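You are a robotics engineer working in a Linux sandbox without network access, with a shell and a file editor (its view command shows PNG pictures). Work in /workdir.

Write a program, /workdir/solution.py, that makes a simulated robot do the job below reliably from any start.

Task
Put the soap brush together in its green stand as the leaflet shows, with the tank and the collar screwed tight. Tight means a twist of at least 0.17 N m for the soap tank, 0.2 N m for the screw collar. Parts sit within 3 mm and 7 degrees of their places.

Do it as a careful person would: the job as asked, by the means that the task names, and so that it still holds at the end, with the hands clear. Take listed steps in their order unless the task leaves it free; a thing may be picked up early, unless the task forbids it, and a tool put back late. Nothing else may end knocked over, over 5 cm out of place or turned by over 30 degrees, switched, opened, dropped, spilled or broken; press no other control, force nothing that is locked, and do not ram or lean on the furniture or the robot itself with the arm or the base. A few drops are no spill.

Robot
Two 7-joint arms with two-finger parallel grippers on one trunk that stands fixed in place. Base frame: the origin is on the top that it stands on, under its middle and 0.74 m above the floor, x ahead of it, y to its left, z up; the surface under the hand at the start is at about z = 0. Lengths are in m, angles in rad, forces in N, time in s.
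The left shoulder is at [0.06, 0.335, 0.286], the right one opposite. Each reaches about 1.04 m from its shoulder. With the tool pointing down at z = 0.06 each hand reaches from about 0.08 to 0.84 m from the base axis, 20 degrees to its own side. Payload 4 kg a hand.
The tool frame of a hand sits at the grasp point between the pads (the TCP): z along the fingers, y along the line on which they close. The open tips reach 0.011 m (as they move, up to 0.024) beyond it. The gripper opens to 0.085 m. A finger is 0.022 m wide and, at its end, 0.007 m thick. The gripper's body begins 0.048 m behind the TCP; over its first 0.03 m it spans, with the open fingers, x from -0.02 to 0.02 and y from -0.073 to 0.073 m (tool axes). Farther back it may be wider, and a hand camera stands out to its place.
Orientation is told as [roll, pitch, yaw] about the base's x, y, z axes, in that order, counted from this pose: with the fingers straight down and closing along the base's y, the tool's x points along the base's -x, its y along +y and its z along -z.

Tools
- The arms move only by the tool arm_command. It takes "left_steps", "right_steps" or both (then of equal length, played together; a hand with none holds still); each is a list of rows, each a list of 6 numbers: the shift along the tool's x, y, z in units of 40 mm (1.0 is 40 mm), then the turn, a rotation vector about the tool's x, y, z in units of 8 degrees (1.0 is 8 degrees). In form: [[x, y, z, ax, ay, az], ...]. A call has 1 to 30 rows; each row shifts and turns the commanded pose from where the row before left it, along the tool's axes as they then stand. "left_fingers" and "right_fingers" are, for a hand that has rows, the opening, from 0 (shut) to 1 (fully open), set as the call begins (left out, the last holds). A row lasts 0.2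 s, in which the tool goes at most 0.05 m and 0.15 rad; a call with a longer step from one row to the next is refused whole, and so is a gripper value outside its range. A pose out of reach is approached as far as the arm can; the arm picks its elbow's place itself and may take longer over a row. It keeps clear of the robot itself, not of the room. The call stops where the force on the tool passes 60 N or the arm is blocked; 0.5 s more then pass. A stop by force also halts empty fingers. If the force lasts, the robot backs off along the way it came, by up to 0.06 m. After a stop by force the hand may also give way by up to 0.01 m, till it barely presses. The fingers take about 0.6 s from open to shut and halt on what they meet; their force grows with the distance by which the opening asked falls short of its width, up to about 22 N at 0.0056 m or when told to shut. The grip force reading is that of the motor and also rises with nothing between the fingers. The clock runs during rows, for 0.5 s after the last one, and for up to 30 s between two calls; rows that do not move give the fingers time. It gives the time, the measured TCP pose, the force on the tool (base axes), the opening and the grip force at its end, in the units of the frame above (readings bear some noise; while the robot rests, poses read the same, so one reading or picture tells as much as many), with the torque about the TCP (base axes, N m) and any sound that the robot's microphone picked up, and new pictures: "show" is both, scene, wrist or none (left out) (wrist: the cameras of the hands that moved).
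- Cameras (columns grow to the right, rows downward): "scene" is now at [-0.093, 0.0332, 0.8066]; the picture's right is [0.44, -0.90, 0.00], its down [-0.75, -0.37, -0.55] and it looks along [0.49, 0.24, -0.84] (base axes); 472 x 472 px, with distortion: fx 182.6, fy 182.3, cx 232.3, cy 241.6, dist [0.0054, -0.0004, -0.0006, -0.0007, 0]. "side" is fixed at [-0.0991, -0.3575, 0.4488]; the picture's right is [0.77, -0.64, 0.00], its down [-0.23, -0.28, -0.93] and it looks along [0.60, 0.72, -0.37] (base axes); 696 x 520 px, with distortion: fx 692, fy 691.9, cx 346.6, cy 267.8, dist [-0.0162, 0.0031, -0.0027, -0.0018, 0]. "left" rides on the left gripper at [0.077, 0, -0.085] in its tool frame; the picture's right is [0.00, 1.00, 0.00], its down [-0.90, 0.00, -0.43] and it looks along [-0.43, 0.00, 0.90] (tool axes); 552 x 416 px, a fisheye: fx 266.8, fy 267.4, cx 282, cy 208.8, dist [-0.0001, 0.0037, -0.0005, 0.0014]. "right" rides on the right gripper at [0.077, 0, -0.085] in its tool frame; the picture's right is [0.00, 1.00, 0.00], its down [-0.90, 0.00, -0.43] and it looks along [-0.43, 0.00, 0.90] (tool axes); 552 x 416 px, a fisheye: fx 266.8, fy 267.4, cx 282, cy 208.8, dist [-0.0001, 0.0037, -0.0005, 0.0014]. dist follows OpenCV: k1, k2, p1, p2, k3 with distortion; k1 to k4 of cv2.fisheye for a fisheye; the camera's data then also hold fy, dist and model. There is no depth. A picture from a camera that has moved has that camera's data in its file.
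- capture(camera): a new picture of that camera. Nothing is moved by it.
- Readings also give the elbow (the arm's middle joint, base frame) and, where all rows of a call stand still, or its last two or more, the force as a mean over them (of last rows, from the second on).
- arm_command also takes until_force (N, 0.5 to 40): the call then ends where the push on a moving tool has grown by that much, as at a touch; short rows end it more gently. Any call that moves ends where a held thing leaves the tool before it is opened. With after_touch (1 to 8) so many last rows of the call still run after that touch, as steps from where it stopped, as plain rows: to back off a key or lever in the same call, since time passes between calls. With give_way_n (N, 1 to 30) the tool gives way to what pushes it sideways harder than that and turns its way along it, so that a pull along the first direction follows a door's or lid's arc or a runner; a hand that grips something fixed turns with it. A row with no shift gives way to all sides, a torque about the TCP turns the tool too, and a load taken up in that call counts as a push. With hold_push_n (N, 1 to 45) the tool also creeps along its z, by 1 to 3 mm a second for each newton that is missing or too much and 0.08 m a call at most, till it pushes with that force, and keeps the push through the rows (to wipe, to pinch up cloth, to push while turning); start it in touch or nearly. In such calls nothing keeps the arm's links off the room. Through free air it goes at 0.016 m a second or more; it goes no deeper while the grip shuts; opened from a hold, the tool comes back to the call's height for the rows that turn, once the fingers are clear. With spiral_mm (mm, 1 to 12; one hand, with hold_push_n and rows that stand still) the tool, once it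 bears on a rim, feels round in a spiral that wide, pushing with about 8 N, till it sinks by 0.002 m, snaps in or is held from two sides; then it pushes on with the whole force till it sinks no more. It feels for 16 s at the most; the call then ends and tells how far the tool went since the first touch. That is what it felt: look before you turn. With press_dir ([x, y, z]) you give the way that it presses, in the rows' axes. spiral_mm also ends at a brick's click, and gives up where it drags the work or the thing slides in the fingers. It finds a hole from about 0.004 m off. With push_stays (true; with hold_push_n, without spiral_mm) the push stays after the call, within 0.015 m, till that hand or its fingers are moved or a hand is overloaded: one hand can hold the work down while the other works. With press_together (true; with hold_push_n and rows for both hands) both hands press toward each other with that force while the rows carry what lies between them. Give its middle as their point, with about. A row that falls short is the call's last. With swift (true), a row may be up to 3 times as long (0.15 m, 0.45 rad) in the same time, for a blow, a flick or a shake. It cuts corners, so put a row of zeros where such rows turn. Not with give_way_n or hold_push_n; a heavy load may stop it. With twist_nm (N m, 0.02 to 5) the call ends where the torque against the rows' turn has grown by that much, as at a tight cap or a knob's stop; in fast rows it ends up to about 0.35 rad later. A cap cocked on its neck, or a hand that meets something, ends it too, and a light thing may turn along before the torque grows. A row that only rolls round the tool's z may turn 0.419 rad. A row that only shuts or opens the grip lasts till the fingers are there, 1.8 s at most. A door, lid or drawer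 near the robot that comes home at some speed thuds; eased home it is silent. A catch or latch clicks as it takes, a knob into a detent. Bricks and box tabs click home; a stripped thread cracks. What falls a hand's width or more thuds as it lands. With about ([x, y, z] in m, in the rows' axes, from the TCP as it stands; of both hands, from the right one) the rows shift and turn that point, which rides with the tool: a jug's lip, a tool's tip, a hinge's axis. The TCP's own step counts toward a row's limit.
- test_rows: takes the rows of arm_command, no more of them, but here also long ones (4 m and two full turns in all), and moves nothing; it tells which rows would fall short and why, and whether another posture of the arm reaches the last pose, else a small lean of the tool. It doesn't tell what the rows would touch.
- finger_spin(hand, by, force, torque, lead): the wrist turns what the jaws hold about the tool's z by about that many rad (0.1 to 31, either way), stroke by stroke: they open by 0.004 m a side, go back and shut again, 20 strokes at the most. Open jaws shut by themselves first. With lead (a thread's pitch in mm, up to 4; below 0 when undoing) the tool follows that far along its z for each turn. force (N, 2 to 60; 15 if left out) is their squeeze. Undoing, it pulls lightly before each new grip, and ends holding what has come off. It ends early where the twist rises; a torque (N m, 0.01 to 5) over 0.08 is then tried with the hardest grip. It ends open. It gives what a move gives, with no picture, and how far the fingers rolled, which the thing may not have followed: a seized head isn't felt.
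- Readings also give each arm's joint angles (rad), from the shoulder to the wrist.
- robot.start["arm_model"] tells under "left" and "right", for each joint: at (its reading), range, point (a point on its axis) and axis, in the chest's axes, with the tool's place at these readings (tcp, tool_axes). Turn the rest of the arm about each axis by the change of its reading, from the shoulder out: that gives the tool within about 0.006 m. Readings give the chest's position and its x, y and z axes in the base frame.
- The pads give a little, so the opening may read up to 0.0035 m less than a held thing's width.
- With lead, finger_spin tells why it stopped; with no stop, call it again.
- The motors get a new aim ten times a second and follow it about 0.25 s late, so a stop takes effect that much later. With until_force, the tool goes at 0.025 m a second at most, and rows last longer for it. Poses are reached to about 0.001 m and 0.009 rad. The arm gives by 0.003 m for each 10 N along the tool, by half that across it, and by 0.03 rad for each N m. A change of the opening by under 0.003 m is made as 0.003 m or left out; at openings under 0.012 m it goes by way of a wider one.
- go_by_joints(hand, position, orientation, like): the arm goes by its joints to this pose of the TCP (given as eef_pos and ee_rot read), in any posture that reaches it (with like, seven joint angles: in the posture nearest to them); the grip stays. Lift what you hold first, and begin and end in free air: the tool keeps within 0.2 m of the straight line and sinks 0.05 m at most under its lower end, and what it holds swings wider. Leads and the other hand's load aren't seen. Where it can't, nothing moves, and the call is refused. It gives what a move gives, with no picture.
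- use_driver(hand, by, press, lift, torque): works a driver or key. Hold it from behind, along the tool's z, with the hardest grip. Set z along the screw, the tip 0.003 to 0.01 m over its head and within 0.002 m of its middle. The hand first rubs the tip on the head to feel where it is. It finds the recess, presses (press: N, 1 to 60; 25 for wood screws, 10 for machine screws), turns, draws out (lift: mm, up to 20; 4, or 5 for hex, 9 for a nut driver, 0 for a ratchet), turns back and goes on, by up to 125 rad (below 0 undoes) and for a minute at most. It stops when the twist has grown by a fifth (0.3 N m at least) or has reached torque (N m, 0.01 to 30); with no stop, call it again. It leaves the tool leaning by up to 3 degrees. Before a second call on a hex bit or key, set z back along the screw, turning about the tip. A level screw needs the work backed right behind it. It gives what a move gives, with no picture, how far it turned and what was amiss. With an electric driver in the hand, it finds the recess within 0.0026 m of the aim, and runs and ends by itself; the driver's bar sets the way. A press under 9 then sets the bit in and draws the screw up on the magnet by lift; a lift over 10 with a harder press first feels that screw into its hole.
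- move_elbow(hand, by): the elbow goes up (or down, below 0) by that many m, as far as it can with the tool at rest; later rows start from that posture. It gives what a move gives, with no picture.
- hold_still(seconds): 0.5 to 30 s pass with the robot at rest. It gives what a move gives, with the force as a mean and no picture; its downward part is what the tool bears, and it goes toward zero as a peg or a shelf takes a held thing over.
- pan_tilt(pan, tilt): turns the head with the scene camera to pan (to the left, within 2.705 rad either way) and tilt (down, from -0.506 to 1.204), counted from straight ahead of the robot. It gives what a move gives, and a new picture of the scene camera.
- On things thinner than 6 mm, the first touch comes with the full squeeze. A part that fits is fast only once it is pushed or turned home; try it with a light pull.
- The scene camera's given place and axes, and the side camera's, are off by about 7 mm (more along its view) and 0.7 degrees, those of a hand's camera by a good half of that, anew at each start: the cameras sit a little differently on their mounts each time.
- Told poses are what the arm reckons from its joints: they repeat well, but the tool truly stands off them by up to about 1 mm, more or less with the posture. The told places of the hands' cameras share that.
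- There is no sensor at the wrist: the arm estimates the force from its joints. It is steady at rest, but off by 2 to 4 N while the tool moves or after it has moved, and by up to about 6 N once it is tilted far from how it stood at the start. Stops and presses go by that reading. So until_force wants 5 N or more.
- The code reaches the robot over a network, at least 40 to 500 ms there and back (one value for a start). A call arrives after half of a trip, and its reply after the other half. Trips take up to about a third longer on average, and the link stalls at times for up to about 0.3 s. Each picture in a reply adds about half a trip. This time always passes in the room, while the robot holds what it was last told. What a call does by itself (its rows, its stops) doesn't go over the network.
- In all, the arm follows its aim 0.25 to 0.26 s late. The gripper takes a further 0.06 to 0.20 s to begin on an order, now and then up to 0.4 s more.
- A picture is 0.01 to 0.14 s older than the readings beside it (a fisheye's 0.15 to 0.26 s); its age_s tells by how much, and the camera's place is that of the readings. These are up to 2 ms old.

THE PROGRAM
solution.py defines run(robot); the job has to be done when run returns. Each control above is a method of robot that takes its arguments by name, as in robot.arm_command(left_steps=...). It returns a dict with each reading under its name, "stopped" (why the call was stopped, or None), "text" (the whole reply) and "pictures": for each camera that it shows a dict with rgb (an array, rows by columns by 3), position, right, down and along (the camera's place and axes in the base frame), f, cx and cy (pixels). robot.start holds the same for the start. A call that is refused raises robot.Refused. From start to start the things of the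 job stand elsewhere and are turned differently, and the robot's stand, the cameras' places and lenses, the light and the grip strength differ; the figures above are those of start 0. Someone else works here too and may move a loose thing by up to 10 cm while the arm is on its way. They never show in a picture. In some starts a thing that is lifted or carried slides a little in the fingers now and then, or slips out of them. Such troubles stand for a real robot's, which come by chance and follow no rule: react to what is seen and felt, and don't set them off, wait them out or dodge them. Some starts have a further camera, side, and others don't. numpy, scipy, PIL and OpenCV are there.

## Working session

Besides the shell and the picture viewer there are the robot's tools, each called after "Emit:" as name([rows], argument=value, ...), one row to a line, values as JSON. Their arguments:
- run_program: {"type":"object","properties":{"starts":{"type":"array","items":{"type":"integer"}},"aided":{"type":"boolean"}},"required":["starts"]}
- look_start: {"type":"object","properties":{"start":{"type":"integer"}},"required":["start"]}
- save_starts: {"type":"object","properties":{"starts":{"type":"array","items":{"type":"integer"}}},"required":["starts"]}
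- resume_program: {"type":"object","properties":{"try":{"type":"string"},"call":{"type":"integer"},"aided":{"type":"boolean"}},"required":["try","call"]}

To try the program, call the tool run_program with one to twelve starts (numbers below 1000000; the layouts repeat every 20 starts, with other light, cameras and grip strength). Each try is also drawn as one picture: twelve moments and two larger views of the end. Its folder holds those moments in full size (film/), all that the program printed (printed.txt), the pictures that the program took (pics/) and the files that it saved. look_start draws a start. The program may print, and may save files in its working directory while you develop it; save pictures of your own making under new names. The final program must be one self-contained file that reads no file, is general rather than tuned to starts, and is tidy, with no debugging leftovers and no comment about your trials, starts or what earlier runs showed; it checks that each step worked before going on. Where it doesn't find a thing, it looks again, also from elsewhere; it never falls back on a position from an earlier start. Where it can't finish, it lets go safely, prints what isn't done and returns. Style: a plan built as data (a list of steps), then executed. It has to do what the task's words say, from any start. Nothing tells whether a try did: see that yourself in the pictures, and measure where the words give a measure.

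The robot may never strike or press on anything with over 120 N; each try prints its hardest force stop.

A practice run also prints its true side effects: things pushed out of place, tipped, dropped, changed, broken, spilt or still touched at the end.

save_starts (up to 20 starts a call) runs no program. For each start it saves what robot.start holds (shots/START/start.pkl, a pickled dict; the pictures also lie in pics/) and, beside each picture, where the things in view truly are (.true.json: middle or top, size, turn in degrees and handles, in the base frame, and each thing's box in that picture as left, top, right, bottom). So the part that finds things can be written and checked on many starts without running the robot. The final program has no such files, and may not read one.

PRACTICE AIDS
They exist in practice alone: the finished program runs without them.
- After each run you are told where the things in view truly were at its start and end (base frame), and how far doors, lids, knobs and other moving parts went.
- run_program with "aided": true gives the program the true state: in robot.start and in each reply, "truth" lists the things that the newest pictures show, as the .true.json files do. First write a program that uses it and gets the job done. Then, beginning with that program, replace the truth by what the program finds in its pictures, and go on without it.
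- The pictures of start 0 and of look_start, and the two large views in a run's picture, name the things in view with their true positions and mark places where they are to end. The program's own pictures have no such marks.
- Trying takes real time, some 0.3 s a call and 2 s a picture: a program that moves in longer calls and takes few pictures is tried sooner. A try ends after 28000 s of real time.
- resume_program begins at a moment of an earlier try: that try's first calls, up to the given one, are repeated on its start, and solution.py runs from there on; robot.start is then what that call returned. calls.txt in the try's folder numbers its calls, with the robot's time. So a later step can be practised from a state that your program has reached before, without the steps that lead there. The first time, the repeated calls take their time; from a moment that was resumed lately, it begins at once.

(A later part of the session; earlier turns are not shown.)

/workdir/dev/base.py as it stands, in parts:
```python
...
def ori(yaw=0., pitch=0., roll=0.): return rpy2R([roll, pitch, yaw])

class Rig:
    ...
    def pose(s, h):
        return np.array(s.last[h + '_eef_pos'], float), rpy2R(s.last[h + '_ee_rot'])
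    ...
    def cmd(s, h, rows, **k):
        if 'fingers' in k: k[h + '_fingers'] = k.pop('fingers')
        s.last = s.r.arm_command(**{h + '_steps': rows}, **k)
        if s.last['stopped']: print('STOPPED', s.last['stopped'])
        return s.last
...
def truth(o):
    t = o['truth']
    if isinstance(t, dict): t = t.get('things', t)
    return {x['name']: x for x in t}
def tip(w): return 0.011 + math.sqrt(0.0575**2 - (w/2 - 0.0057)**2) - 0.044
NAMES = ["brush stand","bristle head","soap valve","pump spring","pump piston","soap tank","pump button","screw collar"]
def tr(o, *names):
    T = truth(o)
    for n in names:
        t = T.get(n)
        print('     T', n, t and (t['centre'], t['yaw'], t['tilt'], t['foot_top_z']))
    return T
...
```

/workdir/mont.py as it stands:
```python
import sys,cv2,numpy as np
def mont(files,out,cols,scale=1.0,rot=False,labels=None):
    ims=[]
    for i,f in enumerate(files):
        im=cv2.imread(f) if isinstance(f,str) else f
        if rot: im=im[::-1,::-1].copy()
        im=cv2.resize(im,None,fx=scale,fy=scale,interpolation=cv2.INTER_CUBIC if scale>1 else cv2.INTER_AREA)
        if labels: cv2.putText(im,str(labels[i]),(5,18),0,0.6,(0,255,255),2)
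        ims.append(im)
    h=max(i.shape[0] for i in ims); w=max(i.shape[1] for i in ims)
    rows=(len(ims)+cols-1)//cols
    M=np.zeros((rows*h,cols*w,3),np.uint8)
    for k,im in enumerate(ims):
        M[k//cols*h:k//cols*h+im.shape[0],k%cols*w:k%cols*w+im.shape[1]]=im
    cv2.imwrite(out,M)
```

```bash
cd /workdir; cat runs/006_start3/printed.txt | grep -v "^right_\|^chest\|^head\|force\|torque\|width"
```

```text
move left [0.243 0.19  0.085] err [0.6 1.  0. ] [ 0.007  0.007 -0.   ] F [-2.4, 0.1, 1.6] T [0.21, -0.36, 0.07] w 0.0429 t 63.8 q [1.653, 0.799, 1.588, 2.515, -1.031, 0.979, -2.442] [0.0468, 0.024, 0.574]
TEST [0.243, 0.19, 0.026] left hand would fall short: row 1 (row 1: joint 4, 7 at its end (1 is at the shoulder); short by 0.03 m and 0.017 rad; another posture of the arm reaches the last pose)
move left [0.243 0.19  0.05 ] err [ 0.7  0.1 28.5] [ 0.007  0.005 -0.   ] F [-2.5, -0.5, 0.8] T [0.15, -0.37, 0.09] w 0.0429 t 64.7 q [1.635, 0.813, 1.559, 2.524, -1.068, 0.97, -2.417] [0.0519, 0.02, 0.5699]
time_s: 64.7
left_eef_pos: [0.2437, 0.1901, 0.0785]
left_ee_rot: [0.007, 0.005, 0.0]
left_joint angles: [1.635, 0.813, 1.559, 2.524, -1.068, 0.97, -2.417]
left_elbow: [0.0519, 0.02, 0.5699]
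left hand out of reach, approached as far as the arm can: row 1 (row 1: joint 4 at its end (1 is at the shoulder); short by 0.028 m and 0.017 rad)
left joints allow a turn about the tool's z of: [6.283, -1.047]
move left [0.243 0.19  0.03 ] err [ 1.9 -2.1 24.5] [ 0.005  0.005 -0.002] F [-0.1, -0.7, 1.0] T [0.04, 0.25, -0.07] w 0.0429 t 67.8 q [0.986, 0.431, 0.435, 2.527, -0.665, 0.284, -3.082] [0.163, 0.185, 0.667]
time_s: 67.8
left_eef_pos: [0.2449, 0.1879, 0.0545]
left_ee_rot: [0.005, 0.005, -0.002]
left_joint angles: [0.986, 0.431, 0.435, 2.527, -0.665, 0.284, -3.082]
left_elbow: [0.163, 0.185, 0.667]
left hand out of reach, approached as far as the arm can: row 2 (row 2: joint 4, 7 at its end (1 is at the shoulder); short by 0.025 m and 0.017 rad)
left joints allow a turn about the tool's z of: [6.283, 0.0]
move left [0.243 0.19  0.14 ] err [-0.4  0.2  0. ] [-0.007  0.002  0.007] F [0.5, -0.1, 1.7] T [0.02, 0.06, -0.09] w 0.0429 t 69.5 q [1.859, 0.354, 1.546, 2.438, -0.534, 0.77, -3.061] [0.028, 0.1811, 0.678]
move left [0.271 0.006 0.14 ] err [-1.9 12.7 -0.2] [ 0.007 -0.002 -0.002] F [0.5, 0.0, 0.5] T [-0.06, 0.4, 0.02] w 0.0429 t 73.6 q [1.733, 1.504, 2.149, 2.014, -1.225, 2.049, -2.751] [0.0069, -0.0869, 0.3092]
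TEST [0.271, 0.006, 0.04] left hand would fall short: row 1 (row 1: the arm would meet the robot's body; short by 0.101 m and 0.0 rad; another posture of the arm reaches the last pose)
move left [0.271 0.006 0.085] err [-1.9 12.7 54.7] [ 0.    -0.002  0.   ] F [0.1, -0.2, 0.7] T [-0.04, 0.37, 0.03] w 0.0429 t 74.6 q [1.733, 1.501, 2.149, 2.019, -1.227, 2.047, -2.749] [0.007, -0.087, 0.3099]
time_s: 74.6
left_eef_pos: [0.2691, 0.0187, 0.1397]
left_ee_rot: [0.0, -0.002, 0.0]
left_joint angles: [1.733, 1.501, 2.149, 2.019, -1.227, 2.047, -2.749]
left_elbow: [0.007, -0.087, 0.3099]
left hand out of reach, approached as far as the arm can: row 1 (row 1: the arm would meet the robot's body; short by 0.028 m and 0.0 rad)
left joints allow a turn about the tool's z of: [0.0, -0.175]
time_s: 75.6
left_eef_pos: [0.2691, 0.0187, 0.1397]
left_ee_rot: [0.001, -0.002, 0.0]
left_joint angles: [1.733, 1.501, 2.149, 2.019, -1.227, 2.047, -2.749]
left_elbow: [0.007, -0.087, 0.3099]
left hand out of reach, approached as far as the arm can: row 1
TEST [0.271, 0.006, 0.04] left hand would fall short: row 1 (row 1: the arm would meet the robot's body; short by 0.101 m and 0.0 rad; another posture of the arm reaches the last pose)
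move left [0.271 0.006 0.085] err [-1.9 12.7 54.7] [ 0.001 -0.002  0.   ] F [0.0, -0.3, 0.9] T [-0.02, 0.35, 0.03] w 0.0429 t 76.6 q [1.733, 1.501, 2.149, 2.019, -1.227, 2.047, -2.749] [0.007, -0.087, 0.3099]
move left [0.271 0.006 0.14 ] err [-1.9 12.7 -0.3] [ 0.001 -0.002  0.   ] F [0.3, -0.2, 0.8] T [-0.02, 0.38, 0.02] w 0.0429 t 77.4 q [1.733, 1.501, 2.149, 2.019, -1.227, 2.047, -2.749] [0.007, -0.087, 0.3099]
time_s: 81.8
left_eef_pos: [0.2433, 0.1896, 0.1404]
left_ee_rot: [0.002, 0.002, 0.003]
left_joint angles: [1.871, 0.454, 1.634, 2.431, -0.621, 0.846, -2.93]
left_elbow: [0.0161, 0.1451, 0.6609]
TEST [0.243, 0.19, 0.026] left hand would fall short: row 1 (row 1: joint 4, 7 at its end (1 is at the shoulder); short by 0.043 m and 0.0 rad; another posture of the arm reaches the last pose)
TEST [0.243, 0.19, 0.026] left hand would fall short: row 1 (row 1: joint 4, 7 at its end (1 is at the shoulder); short by 0.023 m and 0.14 rad; another posture of the arm reaches the last pose)
TEST [0.243, 0.19, 0.026] left hand would fall short: row 1 (row 1: joint 4, 7 at its end (1 is at the shoulder); short by 0.011 m and 0.14 rad; another posture of the arm reaches the last pose)
TEST [0.243, 0.19, 0.026] every row is in reach
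TEST [0.2, 0.3, 0.026] left hand would fall short: row 1 (row 1: joint 4, 7 at its end (1 is at the shoulder); short by 0.13 m and 0.0 rad; no clear posture reaches the last pose from here; it does with the tool turned by [-0.367, 0.367, 0.0] rad about the base axes)
TEST [0.1, 0.1, 0.026] left hand would fall short: row 1 (row 1: joint 4 at its end (1 is at the shoulder); short by 0.138 m and 0.0 rad; another posture of the arm reaches the last pose)
TEST [0.13, 0.03, 0.026] left hand would fall short: row 1 (row 1: the arm would meet the robot's body; short by 0.079 m and 0.0 rad; another posture of the arm reaches the last pose)
TEST [0.3, -0.12, 0.026] left hand would fall short: row 1 (row 1: the arm would meet the robot's body; short by 0.085 m and 0.0 rad; another posture of the arm reaches the last pose)
```

```bash
cd /workdir; cat >> dev/base.py <<'E'
class Rig2(Rig):
    def __init__(s, robot):
        super().__init__(robot)
        s.aim = {h: Rig.pose(s, h) for h in ('left', 'right')}
    def sync(s, h): s.aim[h] = Rig.pose(s, h)
    def move(s, h, p, R=None, step=0.04, quiet=False, **k):
        p0, Ra = s.aim[h]; p = np.array(p, float)
        if R is None: R = Ra
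        rows = s.rows(p0, Ra, p, R, step)
        while len(rows) > 30:
            kk = dict(k); kk.pop('show', None)
            s.cmd(h, rows[:30], **kk); rows = rows[30:]
        o = s.cmd(h, rows, **k)
        q, Rq = s.pose(h)
        s.aim[h] = (p, R)
        if o['stopped'] or 'out of reach' in o['text']:
            s.sync(h); print('  SHORT', [l for l in o['text'].split('\n') if 'reach' in l])
        if not quiet: print('move', h, np.round(p, 4), 'err', np.round((q - p) * 1000, 1), np.round(Rot.from_matrix(Rq @ R.T).as_rotvec(), 3), 'F', o[h + '_wrist_force'], 'T', o[h + '_torque'], 'w', o[h + '_width'], 't', o['time_s'], 'q', o[h + '_joint angles'])
        return o
def extra(o):
    print('   TEXT', [l for l in o['text'].split('\n') if not l.startswith(('left_', 'right_', 'chest', 'head', 'time'))])
E
cat > dev/e6.py <<'E'
def run(robot):
    g = Rig2(robot); h = 'left'
    T = truth(robot.capture(camera='right'))
    T.update(truth(robot.capture(camera='left')))
    R = ori(-3.0)
    def pick(n, w, tipz, op, cl=0.):
        c = T[n]['centre']
        o = g.move(h, [c[0], c[1], 0.17], R, show='wrist', fingers=op)
        T.update(truth(o)); c = T[n]['centre']
        o = g.move(h, [c[0], c[1], 0.085], R, show='wrist')
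        T.update(truth(o)); c = T[n]['centre']
        g.move(h, np.array([c[0], c[1], tipz + tip(w)]), R, step=0.02)
        o = g.cmd(h, [[0]*6]*2, fingers=cl, show='wrist')
        print('GRIP', n, o[h+'_width'], o[h+'_finger_force']); tr(o, n)
        o = g.move(h, [c[0], c[1], 0.17], R, show='wrist'); tr(o, n)
    def place(n, z0, depth, op, rel=True, N=4):
        c = T['brush stand']['centre']
        o = g.move(h, [c[0], c[1], 0.17], R, show='wrist'); T.update(tr(o, n, 'brush stand')); c = T['brush stand']['centre']
        o = g.move(h, np.array([c[0], c[1], z0]), R, step=0.02, show='wrist'); tr(o, n)
        for i in range(N):
            o = g.move(h, [c[0], c[1], z0 - depth*(i+1)/N], R, step=0.002, until_force=6, show='wrist'); tr(o, n)
            if o['stopped']: break
        if rel:
            o = g.cmd(h, [[0]*6]*2, fingers=op, show='wrist'); tr(o, n)
            o = g.move(h, [c[0], c[1], 0.17], R, show='wrist'); T.update(tr(o, *NAMES))
    g.move(h, [0.42, 0.2, 0.17], ori(-1.5))
    g.move(h, [0.42, 0.2, 0.17], R)
    g.last = o = robot.move_elbow(hand=h, by=0.2); print(o['left_joint angles'])
    pick('pump piston', 0.019, 0.002, 0.5)
    place('pump piston', 0.002 + tip(0.019) + 0.080, 0.015, 0.5, N=5)
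    pick('soap tank', 0.052, 0.02, 1.0)
    place('soap tank', 0.02 + tip(0.052) + 0.07, 0.04, 1.0, rel=False)
E
cat dev/base.py dev/e6.py > solution.py
```

```text
(no output)
```

Emit:
resume_program(try="005_start3", call=49, aided=true)

```text
start 3: the program ran to its end; ended at 109 s after 30 calls; force stops 0; side effects: sb tank is still touched; picture: runs/007_start3/film.png
truly, at the start (base frame, m): brush stand middle [0.364, 0.137, 0.011], turned 129.0 degrees; bristle head middle [0.482, 0.302, 0.019], turned 69.0 degrees; soap valve middle [0.367, 0.303, 0.013], turned -83.0 degrees; pump spring middle [0.269, 0.08, 0.013], turned -114.0 degrees; pump piston middle [0.243, 0.19, 0.014], turned -60.0 degrees; pump button middle [0.443, -0.129, 0.01], turned -62.0 degrees; soap tank middle [0.271, 0.006, 0.026], turned 73.0 degrees; screw collar middle [0.491, 0.196, 0.007], turned 78.0 degrees; caddy divider middle [0.328, -0.193, 0.081], turned 0.0 degrees; olive slice middle [0.411, 0.51, 0.021], turned -90.0 degrees; salami slice middle [0.329, 0.51, 0.021], turned -90.0 degrees; serving board middle [0.429, 0.51, 0.005], turned -90.0 degrees; leaflet middle [0.637, 0.11, 0.133], turned -90.0 degrees; plate hoop middle [0.328, -0.223, 0.052], turned -90.0 degrees; garlic dip middle [0.494, 0.545, 0.024], turned -90.0 degrees; pesto dip middle [0.534, 0.475, 0.024], turned -90.0 degrees
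truly, at the end (base frame, m): brush stand middle [0.364, 0.137, 0.011], turned 129.0 degrees; bristle head middle [0.365, 0.137, 0.025], turned 78.0 degrees; soap valve middle [0.364, 0.137, 0.047], turned -82.0 degrees; pump spring middle [0.365, 0.137, 0.063], turned -113.0 degrees; pump piston middle [0.364, 0.137, 0.08], turned -64.0 degrees; pump button middle [0.443, -0.129, 0.01], turned -62.0 degrees; soap tank middle [0.365, 0.137, 0.066], turned 67.0 degrees; screw collar middle [0.491, 0.196, 0.007], turned 78.0 degrees; caddy divider middle [0.328, -0.193, 0.081], turned 0.0 degrees; plate hoop middle [0.328, -0.253, 0.052], turned -90.0 degrees; plate hoop middle [0.328, -0.223, 0.052], turned -90.0 degrees; plate hoop middle [0.328, -0.283, 0.052], turned -90.0 degrees; plate hoop middle [0.328, -0.313, 0.052], turned -90.0 degrees; plate hoop middle [0.328, -0.343, 0.052], turned -90.0 degrees; leaflet middle [0.637, 0.11, 0.133], turned -90.0 degrees; plate hoop middle [0.328, -0.373, 0.052], turned -90.0 degrees
851 t 93.1 q [0.229, 0.658, -1.171, 1.878, 0.682, 1.089, -1.819]
move left [0.271 0.006 0.085] err [ 1.  -0.3 -0.5] [0.006 0.008 0.003] F [-0.1, 0.4, 2.4] T [-0.1, 0.06, 0.29] w 0.0851 t 94.4 q [0.33, 0.784, -1.011, 1.983, 0.866, 0.895, -1.96]
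move left [0.271  0.006  0.0408] err [0.2 0.  0. ] [0.004 0.008 0.003] F [-1.5, -1.1, 0.8] T [0.3, -0.06, -0.04] w 0.0851 t 95.7 q [0.387, 0.852, -0.915, 2.021, 0.977, 0.798, -2.049]
GRIP soap tank 0.0521 42.7
     T soap tank ([0.271, 0.007, 0.026], 73.0, 0, [0.0, 0.052])
move left [0.271 0.006 0.17 ] err [ 1.  -0.3  0.1] [0.007 0.003 0.002] F [-0.2, 0.9, 1.4] T [-0.1, 0.05, -0.14] w 0.0512 t 99.6 q [0.23, 0.656, -1.169, 1.878, 0.684, 1.091, -1.817]
     T soap tank ([0.272, 0.006, 0.155], 67.0, 0, [0.129, 0.181])
move left [0.364 0.137 0.17 ] err [ 0.8 -0.3 -0.2] [0.004 0.005 0.001] F [0.3, -1.4, -1.4] T [0.18, 0.07, 0.14] w 0.0512 t 101.2 q [-0.272, 0.656, -1.269, 1.96, 0.717, 1.089, -1.456]
     T soap tank ([0.365, 0.137, 0.155], 67.0, 0, [0.129, 0.181])
     T brush stand ([0.364, 0.137, 0.011], 129.0, 0, [0.0, 0.022])
move left [0.364  0.137  0.1108] err [ 0.1 -0.2  0.1] [0.007 0.003 0.002] F [0.5, 0.3, 1.7] T [0.05, 0.2, 0.33] w 0.0512 t 102.6 q [-0.183, 0.737, -1.138, 2.044, 0.852, 0.949, -1.567]
     T soap tank ([0.364, 0.137, 0.096], 67.0, 0, [0.07, 0.122])
move left [0.364  0.137  0.1008] err [0.5 0.4 0.4] [0.007 0.003 0.002] F [0.2, 0.5, 0.4] T [0.02, 0.2, 0.24] w 0.0512 t 104.3 q [-0.169, 0.75, -1.114, 2.054, 0.874, 0.925, -1.583]
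     T soap tank ([0.364, 0.138, 0.086], 67.0, 0, [0.06, 0.112])
move left [0.364  0.137  0.0908] err [0.9 0.1 0.5] [0.007 0.003 0.002] F [-0.1, -0.2, 1.3] T [0.1, 0.13, 0.23] w 0.0512 t 106.3 q [-0.154, 0.763, -1.087, 2.065, 0.901, 0.901, -1.6]
     T soap tank ([0.364, 0.137, 0.076], 67.0, 0, [0.05, 0.103])
move left [0.364  0.137  0.0808] err [0.8 0.  0.5] [0.007 0.003 0.002] F [-0.1, -0.4, 0.3] T [0.12, 0.21, -0.02] w 0.0512 t 108.0 q [-0.136, 0.777, -1.059, 2.075, 0.925, 0.876, -1.62]
     T soap tank ([0.364, 0.137, 0.067], 67.0, 0, [0.04, 0.093])
STOPPED stopped in row 3 (left hand): the force on the tool changed by as much as was asked; the commanded pose now lies on the row's line, as far along as the tool got
  SHORT []
move left [0.364  0.137  0.0708] err [ 0.9 -0.1 10.1] [0.007 0.004 0.002] F [-0.1, -0.4, 1.2] T [0.14, 0.2, 0.0] w 0.0512 t 109.3 q [-0.136, 0.777, -1.056, 2.075, 0.923, 0.874, -1.618]
     T soap tank ([0.365, 0.137, 0.066], 67.0, 0, [0.04, 0.092])
```

```bash
cd /workdir; cat runs/007_start3/printed.txt; tail -3 runs/007_start3/calls.txt;  python3 -c "
from mont import *
import glob
fs=sorted(glob.glob('runs/007_start3/pics/*left.png'))[1:]
mont([cv2.imread(f)[150:400,150:410] for f in fs[:30]],'v/a.png',6,1.25,rot=True,labels=[f[-12:-9] for f in fs])
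"
```

```text
move left [0.42 0.2  0.17] err [ 0.4 -0.1 -0.2] [0.004 0.002 0.002] F [-2.3, -1.6, 0.5] T [0.05, -0.37, 0.04] w 0.0429 t 64.7 q [1.138, 0.541, 1.147, 1.948, -0.574, 1.035, -1.375]
move left [0.42 0.2  0.17] err [0.3 0.  0.5] [ 0.003  0.001 -0.   ] F [-0.4, -0.8, 1.0] T [0.0, 0.16, -0.14] w 0.0429 t 67.8 q [0.902, 0.405, 0.749, 1.941, -0.339, 0.927, -0.127]
[0.775, 0.374, 0.569, 1.937, -0.251, 0.904, -0.225]
move left [0.243 0.19  0.17 ] err [ 0.3 -0.3  0.5] [0.003 0.    0.002] F [1.0, -0.4, 2.5] T [0.03, 0.21, 0.1] w 0.0429 t 70.9 q [1.117, 0.021, 0.48, 2.356, -0.01, 0.77, -0.773]
move left [0.243 0.19  0.085] err [0.2 0.3 0.6] [0.005 0.003 0.002] F [-0.3, -1.1, -0.5] T [0.24, 0.06, -0.06] w 0.0429 t 72.4 q [0.963, 0.295, 0.386, 2.499, -0.29, 0.386, -0.466]
move left [0.243  0.19   0.0264] err [0.3 0.  0.7] [0.004 0.006 0.002] F [-0.2, 0.3, 1.2] T [0.01, 0.29, 0.13] w 0.0429 t 76.8 q [0.108, 0.674, -0.747, 2.525, 1.368, 0.447, -2.227]
GRIP pump piston 0.0191 43.1
     T pump piston ([0.243, 0.19, 0.014], -60.0, 0, [0.0, 0.028])
move left [0.243 0.19  0.17 ] err [ 0.2 -0.4  0.5] [0.005 0.004 0.002] F [-0.2, -0.4, -0.1] T [0.12, 0.05, -0.11] w 0.0191 t 80.0 q [-0.576, 0.461, -1.588, 2.313, 0.585, 0.934, -1.536]
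     T pump piston ([0.243, 0.19, 0.158], -64.0, 0, [0.144, 0.172])
move left [0.364 0.137 0.17 ] err [ 0.8 -0.4  0. ] [0.006 0.006 0.002] F [0.2, -0.6, 2.0] T [-0.03, 0.1, 0.0] w 0.0191 t 81.5 q [-0.272, 0.661, -1.274, 1.957, 0.721, 1.096, -1.461]
     T pump piston ([0.364, 0.137, 0.158], -64.0, 0, [0.144, 0.172])
     T brush stand ([0.364, 0.137, 0.011], 129.0, 0, [0.0, 0.022])
move left [0.364  0.137  0.1064] err [ 0.2 -0.2 -0.3] [0.005 0.004 0.001] F [0.7, 0.0, 1.0] T [0.03, 0.31, 0.08] w 0.0191 t 83.0 q [-0.182, 0.749, -1.134, 2.049, 0.867, 0.942, -1.578]
     T pump piston ([0.364, 0.137, 0.094], -64.0, 0, [0.08, 0.108])
move left [0.364  0.137  0.1034] err [0.3 0.  0.1] [0.005 0.004 0.001] F [0.0, 0.2, 0.3] T [-0.05, 0.28, 0.16] w 0.0191 t 84.1 q [-0.178, 0.752, -1.129, 2.051, 0.874, 0.937, -1.581]
     T pump piston ([0.364, 0.137, 0.092], -64.0, 0, [0.078, 0.106])
move left [0.364  0.137  0.1004] err [0.3 0.2 0.7] [0.005 0.004 0.001] F [-0.7, 0.0, 0.2] T [-0.07, 0.11, 0.16] w 0.0191 t 85.2 q [-0.175, 0.756, -1.122, 2.054, 0.88, 0.93, -1.587]
     T pump piston ([0.364, 0.138, 0.089], -64.0, 0, [0.075, 0.103])
move left [0.364  0.137  0.0974] err [0.7 0.2 0.1] [0.005 0.004 0.001] F [-0.7, 0.8, 0.1] T [-0.18, -0.01, 0.15] w 0.0191 t 86.4 q [-0.169, 0.761, -1.112, 2.058, 0.888, 0.922, -1.592]
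     T pump piston ([0.364, 0.138, 0.085], -64.0, 0, [0.071, 0.1])
move left [0.364  0.137  0.0944] err [0.9 0.6 0.5] [0.005 0.004 0.001] F [-0.3, 0.9, 1.2] T [-0.26, 0.03, 0.27] w 0.0191 t 87.5 q [-0.166, 0.764, -1.105, 2.061, 0.895, 0.915, -1.597]
     T pump piston ([0.365, 0.138, 0.083], -64.0, 0, [0.069, 0.097])
move left [0.364  0.137  0.0914] err [0.4 0.2 0.2] [0.005 0.004 0.001] F [-0.4, 0.4, 2.1] T [-0.11, 0.06, 0.16] w 0.0191 t 88.6 q [-0.159, 0.768, -1.096, 2.065, 0.902, 0.906, -1.604]
     T pump piston ([0.364, 0.137, 0.08], -64.0, 0, [0.066, 0.094])
     T pump piston ([0.364, 0.137, 0.08], -64.0, 0, [0.066, 0.094])
move left [0.364 0.137 0.17 ] err [ 0.7 -0.5  1.1] [0.004 0.001 0.001] F [-0.7, -1.1, 1.7] T [0.11, -0.01, -0.06] w 0.0432 t 91.3 q [-0.276, 0.656, -1.276, 1.96, 0.719, 1.091, -1.459]
     T brush stand ([0.364, 0.137, 0.011], 129.0, 0, [0.0, 0.022])
     T bristle head ([0.364, 0.137, 0.025], 78.0, 0, [0.006, 0.044])
     T soap valve ([0.364, 0.137, 0.047], -82.0, 0, [0.034, 0.059])
     T pump spring ([0.364, 0.137, 0.063], -113.0, 0, [0.05, 0.076])
     T pump piston ([0.364, 0.137, 0.08], -64.0, 0, [0.066, 0.094])
     T soap tank ([0.271, 0.006, 0.026], 73.0, 0, [0.0, 0.052])
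     T pump button ([0.443, -0.129, 0.01], -62.0, 0, [0.0, 0.02])
     T screw collar ([0.491, 0.196, 0.007], 78.0, 0, [0.0, 0.014])
move left [0.271 0.006 0.17 ] err [ 0.3 -0.8  0. ] [0.004 0.006 0.003] F [0.9, -0.7, 0.7] T [0.06, 0.29, -0.02] w 0.0851 t 93.1 q [0.229, 0.658, -1.171, 1.878, 0.682, 1.089, -1.819]
move left [0.271 0.006 0.085] err [ 1.  -0.3 -0.5] [0.006 0.008 0.003] F [-0.1, 0.4, 2.4] T [-0.1, 0.06, 0.29] w 0.0851 t 94.4 q [0.33, 0.784, -1.011, 1.983, 0.866, 0.895, -1.96]
move left [0.271  0.006  0.0408] err [0.2 0.  0. ] [0.004 0.008 0.003] F [-1.5, -1.1, 0.8] T [0.3, -0.06, -0.04] w 0.0851 t 95.7 q [0.387, 0.852, -0.915, 2.021, 0.977, 0.798, -2.049]
GRIP soap tank 0.0521 42.7
     T soap tank ([0.271, 0.007, 0.026], 73.0, 0, [0.0, 0.052])
move left [0.271 0.006 0.17 ] err [ 1.  -0.3  0.1] [0.007 0.003 0.002] F [-0.2, 0.9, 1.4] T [-0.1, 0.05, -0.14] w 0.0512 t 99.6 q [0.23, 0.656, -1.169, 1.878, 0.684, 1.091, -1.817]
     T soap tank ([0.272, 0.006, 0.155], 67.0, 0, [0.129, 0.181])
move left [0.364 0.137 0.17 ] err [ 0.8 -0.3 -0.2] [0.004 0.005 0.001] F [0.3, -1.4, -1.4] T [0.18, 0.07, 0.14] w 0.0512 t 101.2 q [-0.272, 0.656, -1.269, 1.96, 0.717, 1.089, -1.456]
     T soap tank ([0.365, 0.137, 0.155], 67.0, 0, [0.129, 0.181])
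     T brush stand ([0.364, 0.137, 0.011], 129.0, 0, [0.0, 0.022])
move left [0.364  0.137  0.1108] err [ 0.1 -0.2  0.1] [0.007 0.003 0.002] F [0.5, 0.3, 1.7] T [0.05, 0.2, 0.33] w 0.0512 t 102.6 q [-0.183, 0.737, -1.138, 2.044, 0.852, 0.949, -1.567]
     T soap tank ([0.364, 0.137, 0.096], 67.0, 0, [0.07, 0.122])
move left [0.364  0.137  0.1008] err [0.5 0.4 0.4] [0.007 0.003 0.002] F [0.2, 0.5, 0.4] T [0.02, 0.2, 0.24] w 0.0512 t 104.3 q [-0.169, 0.75, -1.114, 2.054, 0.874, 0.925, -1.583]
     T soap tank ([0.364, 0.138, 0.086], 67.0, 0, [0.06, 0.112])
move left [0.364  0.137  0.0908] err [0.9 0.1 0.5] [0.007 0.003 0.002] F [-0.1, -0.2, 1.3] T [0.1, 0.13, 0.23] w 0.0512 t 106.3 q [-0.154, 0.763, -1.087, 2.065, 0.901, 0.901, -1.6]
     T soap tank ([0.364, 0.137, 0.076], 67.0, 0, [0.05, 0.103])
move left [0.364  0.137  0.0808] err [0.8 0.  0.5] [0.007 0.003 0.002] F [-0.1, -0.4, 0.3] T [0.12, 0.21, -0.02] w 0.0512 t 108.0 q [-0.136, 0.777, -1.059, 2.075, 0.925, 0.876, -1.62]
     T soap tank ([0.364, 0.137, 0.067], 67.0, 0, [0.04, 0.093])
STOPPED stopped in row 3 (left hand): the force on the tool changed by as much as was asked; the commanded pose now lies on the row's line, as far along as the tool got
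  SHORT []
move left [0.364  0.137  0.0708] err [ 0.9 -0.1 10.1] [0.007 0.004 0.002] F [-0.1, -0.4, 1.2] T [0.14, 0.2, 0.0] w 0.0512 t 109.3 q [-0.136, 0.777, -1.056, 2.075, 0.923, 0.874, -1.618]
     T soap tank ([0.365, 0.137, 0.066], 67.0, 0, [0.04, 0.092])
77 106.3 s arm_command
78 108.0 s arm_command
79 109.3 s arm_command
```

View /workdir/v/a.png

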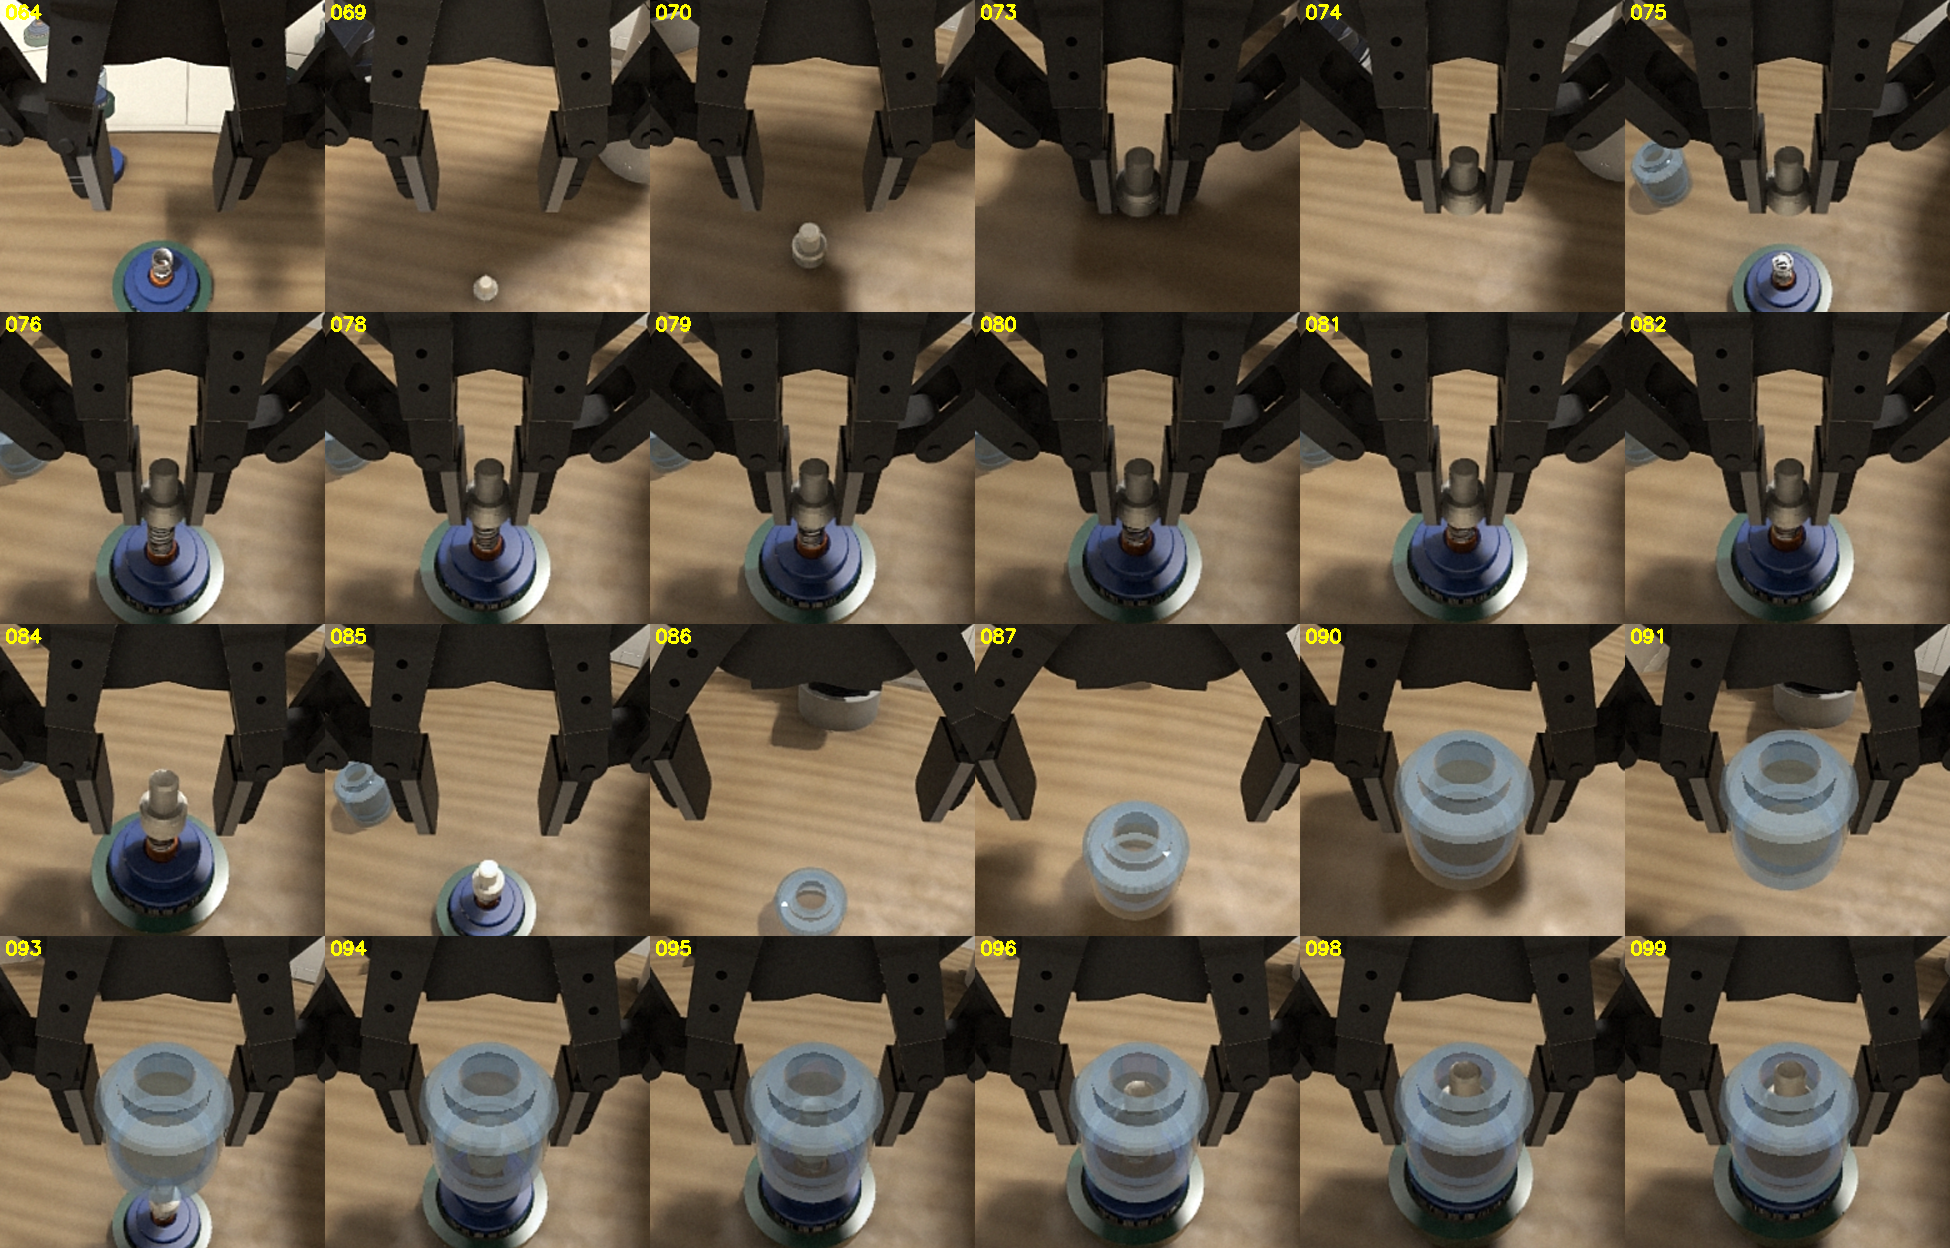

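```bash
cd /workdir; cat > dev/e7.py <<'E'
def run(robot):
    g = Rig2(robot); h = 'left'
    def look():
        o = robot.capture(camera='left'); T = truth(o)
        print('     ', [(n[-5:], T[n]['centre'], T[n]['yaw'], T[n]['tilt']) for n in ('brush stand', 'bristle head', 'soap tank', 'pump piston') if n in T])
    look()
    for i in range(6):
        g.last = o = robot.finger_spin(hand=h, by=3.0, force=15, lead=2.0, torque=0.25)
        extra(o); print(o[h+'_eef_pos'], o[h+'_ee_rot'], o[h+'_wrist_force'], o[h+'_torque'], o[h+'_width'], o['time_s'], o[h+'_joint angles'])
        look()
E
cat dev/base.py dev/e7.py > solution.py
```

```text
(no output)
```

Emit:
resume_program(try="007_start3", call=79, aided=true)

```text
start 3: the program ran to its end; ended at 226 s after 13 calls; force stops 0; side effects: none; picture: runs/008_start3/film.png
truly, at the start (base frame, m): brush stand middle [0.364, 0.137, 0.011], turned 129.0 degrees; bristle head middle [0.482, 0.302, 0.019], turned 69.0 degrees; soap valve middle [0.367, 0.303, 0.013], turned -83.0 degrees; pump spring middle [0.269, 0.08, 0.013], turned -114.0 degrees; pump piston middle [0.243, 0.19, 0.014], turned -60.0 degrees; pump button middle [0.443, -0.129, 0.01], turned -62.0 degrees; soap tank middle [0.271, 0.006, 0.026], turned 73.0 degrees; screw collar middle [0.491, 0.196, 0.007], turned 78.0 degrees; caddy divider middle [0.328, -0.193, 0.081], turned 0.0 degrees; olive slice middle [0.411, 0.51, 0.021], turned -90.0 degrees; salami slice middle [0.329, 0.51, 0.021], turned -90.0 degrees; serving board middle [0.429, 0.51, 0.005], turned -90.0 degrees; leaflet middle [0.637, 0.11, 0.133], turned -90.0 degrees; plate hoop middle [0.328, -0.223, 0.052], turned -90.0 degrees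; garlic dip middle [0.494, 0.545, 0.024], turned -90.0 degrees; pesto dip middle [0.534, 0.475, 0.024], turned -90.0 degrees
truly, at the end (base frame, m): brush stand middle [0.366, 0.139, 0.011], turned 125.0 degrees; bristle head middle [0.366, 0.139, 0.025], turned -117.0 degrees; soap valve middle [0.365, 0.138, 0.047], turned 84.0 degrees; pump spring middle [0.365, 0.138, 0.063], turned 54.0 degrees; pump piston middle [0.364, 0.138, 0.08], turned 103.0 degrees; pump button middle [0.443, -0.129, 0.01], turned -62.0 degrees; soap tank middle [0.366, 0.139, 0.065], turned 118.0 degrees; screw collar middle [0.491, 0.196, 0.007], turned 78.0 degrees; caddy divider middle [0.328, -0.193, 0.081], turned 0.0 degrees; plate hoop middle [0.328, -0.253, 0.052], turned -90.0 degrees; plate hoop middle [0.328, -0.223, 0.052], turned -90.0 degrees; plate hoop middle [0.328, -0.283, 0.052], turned -90.0 degrees; plate hoop middle [0.328, -0.313, 0.052], turned -90.0 degrees; plate hoop middle [0.328, -0.343, 0.052], turned -90.0 degrees; leaflet middle [0.637, 0.11, 0.133], turned -90.0 degrees; plate hoop middle [0.328, -0.373, 0.052], turned -90.0 degrees
      [('stand', [0.364, 0.137, 0.011], 129.0, 0), (' head', [0.364, 0.137, 0.025], 78.0, 0), (' tank', [0.364, 0.137, 0.066], 69.0, 0), ('iston', [0.364, 0.137, 0.08], -63.0, 0)]
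   TEXT ['fingers rolled: 3.002', 'strokes: 2']
[0.3642, 0.1386, 0.0805] [0.005, -0.002, 0.286] [-0.1, 1.3, 1.3] [-0.15, 0.19, -0.13] 0.0644 118.2 [-0.192, 0.869, -1.192, 2.08, 1.03, 0.981, 1.278]
      [('stand', [0.364, 0.138, 0.011], 127.0, 0), (' head', [0.365, 0.139, 0.025], -70.0, 0), (' tank', [0.365, 0.139, 0.066], -103.0, 0), ('iston', [0.365, 0.138, 0.08], 149.0, 0)]
   TEXT ['fingers rolled: 3.002', 'strokes: 3']
[0.3648, 0.1385, 0.0807] [0.004, -0.002, -0.621] [-0.2, 0.1, 0.7] [0.01, 0.09, -0.08] 0.0644 135.9 [-0.208, 0.895, -1.229, 2.082, 1.059, 1.009, 2.161]
      [('stand', [0.364, 0.138, 0.011], 127.0, 0), (' head', [0.364, 0.139, 0.025], 130.0, 0), (' tank', [0.364, 0.139, 0.066], 85.0, 0), ('iston', [0.364, 0.14, 0.08], -11.0, 0)]
   TEXT ['fingers rolled: 3.002', 'strokes: 3']
[0.3657, 0.1385, 0.0809] [-0.002, -0.002, -0.482] [0.1, -0.7, 0.4] [0.06, 0.34, -0.06] 0.0644 160.2 [-0.185, 0.836, -1.148, 2.08, 0.997, 0.934, 2.084]
      [('stand', [0.364, 0.139, 0.011], 126.0, 0), (' head', [0.365, 0.139, 0.025], -26.0, 0), (' tank', [0.365, 0.139, 0.066], -87.0, 0), ('iston', [0.364, 0.138, 0.08], -166.0, 0)]
   TEXT ['fingers rolled: 3.002', 'strokes: 3']
[0.3666, 0.1386, 0.0808] [-0.007, 0.0, -0.34] [-0.5, 0.7, 1.6] [-0.13, 0.07, -0.02] 0.0644 184.8 [-0.162, 0.789, -1.079, 2.08, 0.941, 0.873, 2.005]
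      [('stand', [0.366, 0.139, 0.011], 125.0, 0), (' head', [0.367, 0.139, 0.025], -169.0, 0), (' tank', [0.367, 0.139, 0.065], 102.0, 0), ('iston', [0.366, 0.14, 0.08], 51.0, 0)]
   TEXT ['fingers rolled: 3.002', 'strokes: 3']
[0.3668, 0.1398, 0.081] [-0.016, 0.009, -0.208] [1.6, -0.5, -0.3] [0.04, 0.38, 0.03] 0.0644 208.8 [-0.147, 0.756, -1.025, 2.077, 0.883, 0.834, 1.937]
      [('stand', [0.366, 0.139, 0.011], 125.0, 0), (' head', [0.365, 0.14, 0.025], 35.0, 0), (' tank', [0.365, 0.14, 0.065], -70.0, 0), ('iston', [0.366, 0.139, 0.08], -105.0, 0)]
   TEXT ['fingers rolled: 3.002', 'strokes: 2']
[0.3657, 0.1408, 0.082] [-0.019, 0.002, -1.111] [1.3, 1.1, 0.3] [-0.1, 0.42, 0.01] 0.0647 226.1 [-0.213, 0.862, -1.182, 2.07, 0.995, 0.963, 2.728]
      [('stand', [0.366, 0.139, 0.011], 125.0, 0), (' head', [0.366, 0.139, 0.025], -117.0, 0), (' tank', [0.366, 0.139, 0.065], 118.0, 0), ('iston', [0.364, 0.138, 0.08], 103.0, 0)]
```

```bash
cd /workdir; cat runs/008_start3/printed.txt
```

```text
      [('stand', [0.364, 0.137, 0.011], 129.0, 0), (' head', [0.364, 0.137, 0.025], 78.0, 0), (' tank', [0.364, 0.137, 0.066], 69.0, 0), ('iston', [0.364, 0.137, 0.08], -63.0, 0)]
   TEXT ['fingers rolled: 3.002', 'strokes: 2']
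[0.3642, 0.1386, 0.0805] [0.005, -0.002, 0.286] [-0.1, 1.3, 1.3] [-0.15, 0.19, -0.13] 0.0644 118.2 [-0.192, 0.869, -1.192, 2.08, 1.03, 0.981, 1.278]
      [('stand', [0.364, 0.138, 0.011], 127.0, 0), (' head', [0.365, 0.139, 0.025], -70.0, 0), (' tank', [0.365, 0.139, 0.066], -103.0, 0), ('iston', [0.365, 0.138, 0.08], 149.0, 0)]
   TEXT ['fingers rolled: 3.002', 'strokes: 3']
[0.3648, 0.1385, 0.0807] [0.004, -0.002, -0.621] [-0.2, 0.1, 0.7] [0.01, 0.09, -0.08] 0.0644 135.9 [-0.208, 0.895, -1.229, 2.082, 1.059, 1.009, 2.161]
      [('stand', [0.364, 0.138, 0.011], 127.0, 0), (' head', [0.364, 0.139, 0.025], 130.0, 0), (' tank', [0.364, 0.139, 0.066], 85.0, 0), ('iston', [0.364, 0.14, 0.08], -11.0, 0)]
   TEXT ['fingers rolled: 3.002', 'strokes: 3']
[0.3657, 0.1385, 0.0809] [-0.002, -0.002, -0.482] [0.1, -0.7, 0.4] [0.06, 0.34, -0.06] 0.0644 160.2 [-0.185, 0.836, -1.148, 2.08, 0.997, 0.934, 2.084]
      [('stand', [0.364, 0.139, 0.011], 126.0, 0), (' head', [0.365, 0.139, 0.025], -26.0, 0), (' tank', [0.365, 0.139, 0.066], -87.0, 0), ('iston', [0.364, 0.138, 0.08], -166.0, 0)]
   TEXT ['fingers rolled: 3.002', 'strokes: 3']
[0.3666, 0.1386, 0.0808] [-0.007, 0.0, -0.34] [-0.5, 0.7, 1.6] [-0.13, 0.07, -0.02] 0.0644 184.8 [-0.162, 0.789, -1.079, 2.08, 0.941, 0.873, 2.005]
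      [('stand', [0.366, 0.139, 0.011], 125.0, 0), (' head', [0.367, 0.139, 0.025], -169.0, 0), (' tank', [0.367, 0.139, 0.065], 102.0, 0), ('iston', [0.366, 0.14, 0.08], 51.0, 0)]
   TEXT ['fingers rolled: 3.002', 'strokes: 3']
[0.3668, 0.1398, 0.081] [-0.016, 0.009, -0.208] [1.6, -0.5, -0.3] [0.04, 0.38, 0.03] 0.0644 208.8 [-0.147, 0.756, -1.025, 2.077, 0.883, 0.834, 1.937]
      [('stand', [0.366, 0.139, 0.011], 125.0, 0), (' head', [0.365, 0.14, 0.025], 35.0, 0), (' tank', [0.365, 0.14, 0.065], -70.0, 0), ('iston', [0.366, 0.139, 0.08], -105.0, 0)]
   TEXT ['fingers rolled: 3.002', 'strokes: 2']
[0.3657, 0.1408, 0.082] [-0.019, 0.002, -1.111] [1.3, 1.1, 0.3] [-0.1, 0.42, 0.01] 0.0647 226.1 [-0.213, 0.862, -1.182, 2.07, 0.995, 0.963, 2.728]
      [('stand', [0.366, 0.139, 0.011], 125.0, 0), (' head', [0.366, 0.139, 0.025], -117.0, 0), (' tank', [0.366, 0.139, 0.065], 118.0, 0), ('iston', [0.364, 0.138, 0.08], 103.0, 0)]
```

```bash
cd /workdir; cat > dev/e8.py <<'E'
def run(robot):
    g = Rig2(robot); h = 'left'
    def look(o):
        T = truth(robot.capture(camera='left'))
        extra(o); print(o[h+'_eef_pos'], o[h+'_ee_rot'], o[h+'_wrist_force'], o[h+'_torque'], o[h+'_width'], o['time_s'], o[h+'_joint angles'])
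        print('     ', [(n[-5:], T[n]['centre'], T[n]['yaw'], T[n]['tilt']) for n in ('brush stand', 'bristle head', 'soap tank', 'pump piston') if n in T])
    for F in (10, 20, 30, 40):
        o = g.cmd(h, [[0]*6]*5, hold_push_n=F); look(o)
        o = g.cmd(h, [[0,0,0,0,0,1]]*7, hold_push_n=F); look(o)
E
cat dev/base.py dev/e8.py > solution.py
```

```text
(no output)
```

Emit:
resume_program(try="007_start3", call=79, aided=true)

```text
start 3: the program ran to its end; ended at 126 s after 16 calls; force stops 0; side effects: sb tank is still touched; picture: runs/009_start3/film.png
truly, at the start (base frame, m): brush stand middle [0.364, 0.137, 0.011], turned 129.0 degrees; bristle head middle [0.482, 0.302, 0.019], turned 69.0 degrees; soap valve middle [0.367, 0.303, 0.013], turned -83.0 degrees; pump spring middle [0.269, 0.08, 0.013], turned -114.0 degrees; pump piston middle [0.243, 0.19, 0.014], turned -60.0 degrees; pump button middle [0.443, -0.129, 0.01], turned -62.0 degrees; soap tank middle [0.271, 0.006, 0.026], turned 73.0 degrees; screw collar middle [0.491, 0.196, 0.007], turned 78.0 degrees; caddy divider middle [0.328, -0.193, 0.081], turned 0.0 degrees; olive slice middle [0.411, 0.51, 0.021], turned -90.0 degrees; salami slice middle [0.329, 0.51, 0.021], turned -90.0 degrees; serving board middle [0.429, 0.51, 0.005], turned -90.0 degrees; leaflet middle [0.637, 0.11, 0.133], turned -90.0 degrees; plate hoop middle [0.328, -0.223, 0.052], turned -90.0 degrees; garlic dip middle [0.494, 0.545, 0.024], turned -90.0 degrees; pesto dip middle [0.534, 0.475, 0.024], turned -90.0 degrees
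truly, at the end (base frame, m): brush stand middle [0.365, 0.136, 0.011], turned 129.0 degrees; bristle head middle [0.366, 0.135, 0.025], turned 74.0 degrees; soap valve middle [0.366, 0.135, 0.046], turned -86.0 degrees; pump spring middle [0.367, 0.135, 0.063], turned -116.0 degrees; pump piston middle [0.367, 0.135, 0.08], turned -67.0 degrees; pump button middle [0.443, -0.129, 0.01], turned -62.0 degrees; soap tank middle [0.367, 0.135, 0.064], turned -158.0 degrees; screw collar middle [0.491, 0.196, 0.007], turned 78.0 degrees; caddy divider middle [0.328, -0.193, 0.081], turned 0.0 degrees; plate hoop middle [0.328, -0.253, 0.052], turned -90.0 degrees; plate hoop middle [0.328, -0.223, 0.052], turned -90.0 degrees; plate hoop middle [0.328, -0.283, 0.052], turned -90.0 degrees; plate hoop middle [0.328, -0.313, 0.052], turned -90.0 degrees; plate hoop middle [0.328, -0.343, 0.052], turned -90.0 degrees; leaflet middle [0.637, 0.11, 0.133], turned -90.0 degrees; plate hoop middle [0.328, -0.373, 0.052], turned -90.0 degrees
065], 13.0, 0), ('iston', [0.365, 0.137, 0.08], -64.0, 0)]
   TEXT ["left joints allow a turn about the tool's z of: [4.014, -4.538]"]
[0.3652, 0.136, 0.0806] [-0.004, -0.002, 2.309] [-1.7, -0.1, 19.3] [0.22, 0.29, 0.04] 0.0515 115.0 [-0.195, 0.892, -1.216, 2.075, 1.049, 1.005, -0.763]
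      [('stand', [0.364, 0.137, 0.011], 129.0, 0), (' head', [0.365, 0.137, 0.025], 77.0, 0), (' tank', [0.365, 0.137, 0.065], 13.0, 0), ('iston', [0.365, 0.137, 0.08], -64.0, 0)]
   TEXT ["left joints allow a turn about the tool's z of: [3.142, -5.411]"]
[0.3649, 0.1358, 0.08] [-0.002, 0.0, 1.33] [-2.7, 1.8, 20.2] [-0.12, 0.23, -0.08] 0.0515 117.4 [-0.232, 1.004, -1.349, 2.077, 1.14, 1.136, 0.127]
      [('stand', [0.365, 0.137, 0.011], 129.0, 0), (' head', [0.365, 0.137, 0.025], 76.0, 0), (' tank', [0.365, 0.137, 0.065], -44.0, 0), ('iston', [0.366, 0.137, 0.08], -65.0, 0)]
   TEXT ["left joints allow a turn about the tool's z of: [3.142, -5.411]"]
[0.3653, 0.1355, 0.0799] [-0.003, -0.003, 1.33] [-2.0, 3.2, 30.5] [-0.04, 0.25, -0.08] 0.0515 119.4 [-0.229, 1.002, -1.347, 2.077, 1.14, 1.134, 0.127]
      [('stand', [0.365, 0.137, 0.011], 129.0, 0), (' head', [0.366, 0.137, 0.025], 76.0, 0), (' tank', [0.366, 0.137, 0.065], -44.0, 0), ('iston', [0.366, 0.137, 0.08], -65.0, 0)]
   TEXT ["left joints allow a turn about the tool's z of: [2.094, -6.283]"]
[0.3655, 0.1357, 0.0794] [0.004, -0.007, 0.354] [-1.8, 0.7, 28.8] [0.16, 0.13, 0.09] 0.0515 121.7 [-0.239, 1.101, -1.449, 2.077, 1.204, 1.258, 1.038]
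      [('stand', [0.365, 0.137, 0.011], 129.0, 0), (' head', [0.366, 0.136, 0.025], 75.0, 0), (' tank', [0.366, 0.136, 0.064], -100.0, 0), ('iston', [0.367, 0.136, 0.08], -66.0, 0)]
   TEXT ["left joints allow a turn about the tool's z of: [2.094, -6.283]"]
[0.3656, 0.1354, 0.076] [0.002, -0.007, 0.353] [-3.8, 3.2, 41.0] [0.28, 0.13, 0.09] 0.0512 123.5 [-0.239, 1.107, -1.442, 2.079, 1.213, 1.25, 1.037]
      [('stand', [0.365, 0.136, 0.011], 129.0, 0), (' head', [0.366, 0.136, 0.025], 75.0, 0), (' tank', [0.366, 0.136, 0.064], -102.0, 0), ('iston', [0.367, 0.136, 0.08], -66.0, 0)]
   TEXT ["left joints allow a turn about the tool's z of: [1.222, -6.283]"]
[0.3658, 0.1354, 0.0757] [0.004, -0.002, -0.619] [-4.6, 2.4, 38.3] [0.14, 0.03, 0.09] 0.0512 125.9 [-0.244, 1.19, -1.522, 2.079, 1.257, 1.351, 1.972]
      [('stand', [0.365, 0.136, 0.011], 129.0, 0), (' head', [0.366, 0.135, 0.025], 74.0, 0), (' tank', [0.367, 0.135, 0.064], -158.0, 0), ('iston', [0.367, 0.135, 0.08], -67.0, 0)]
```

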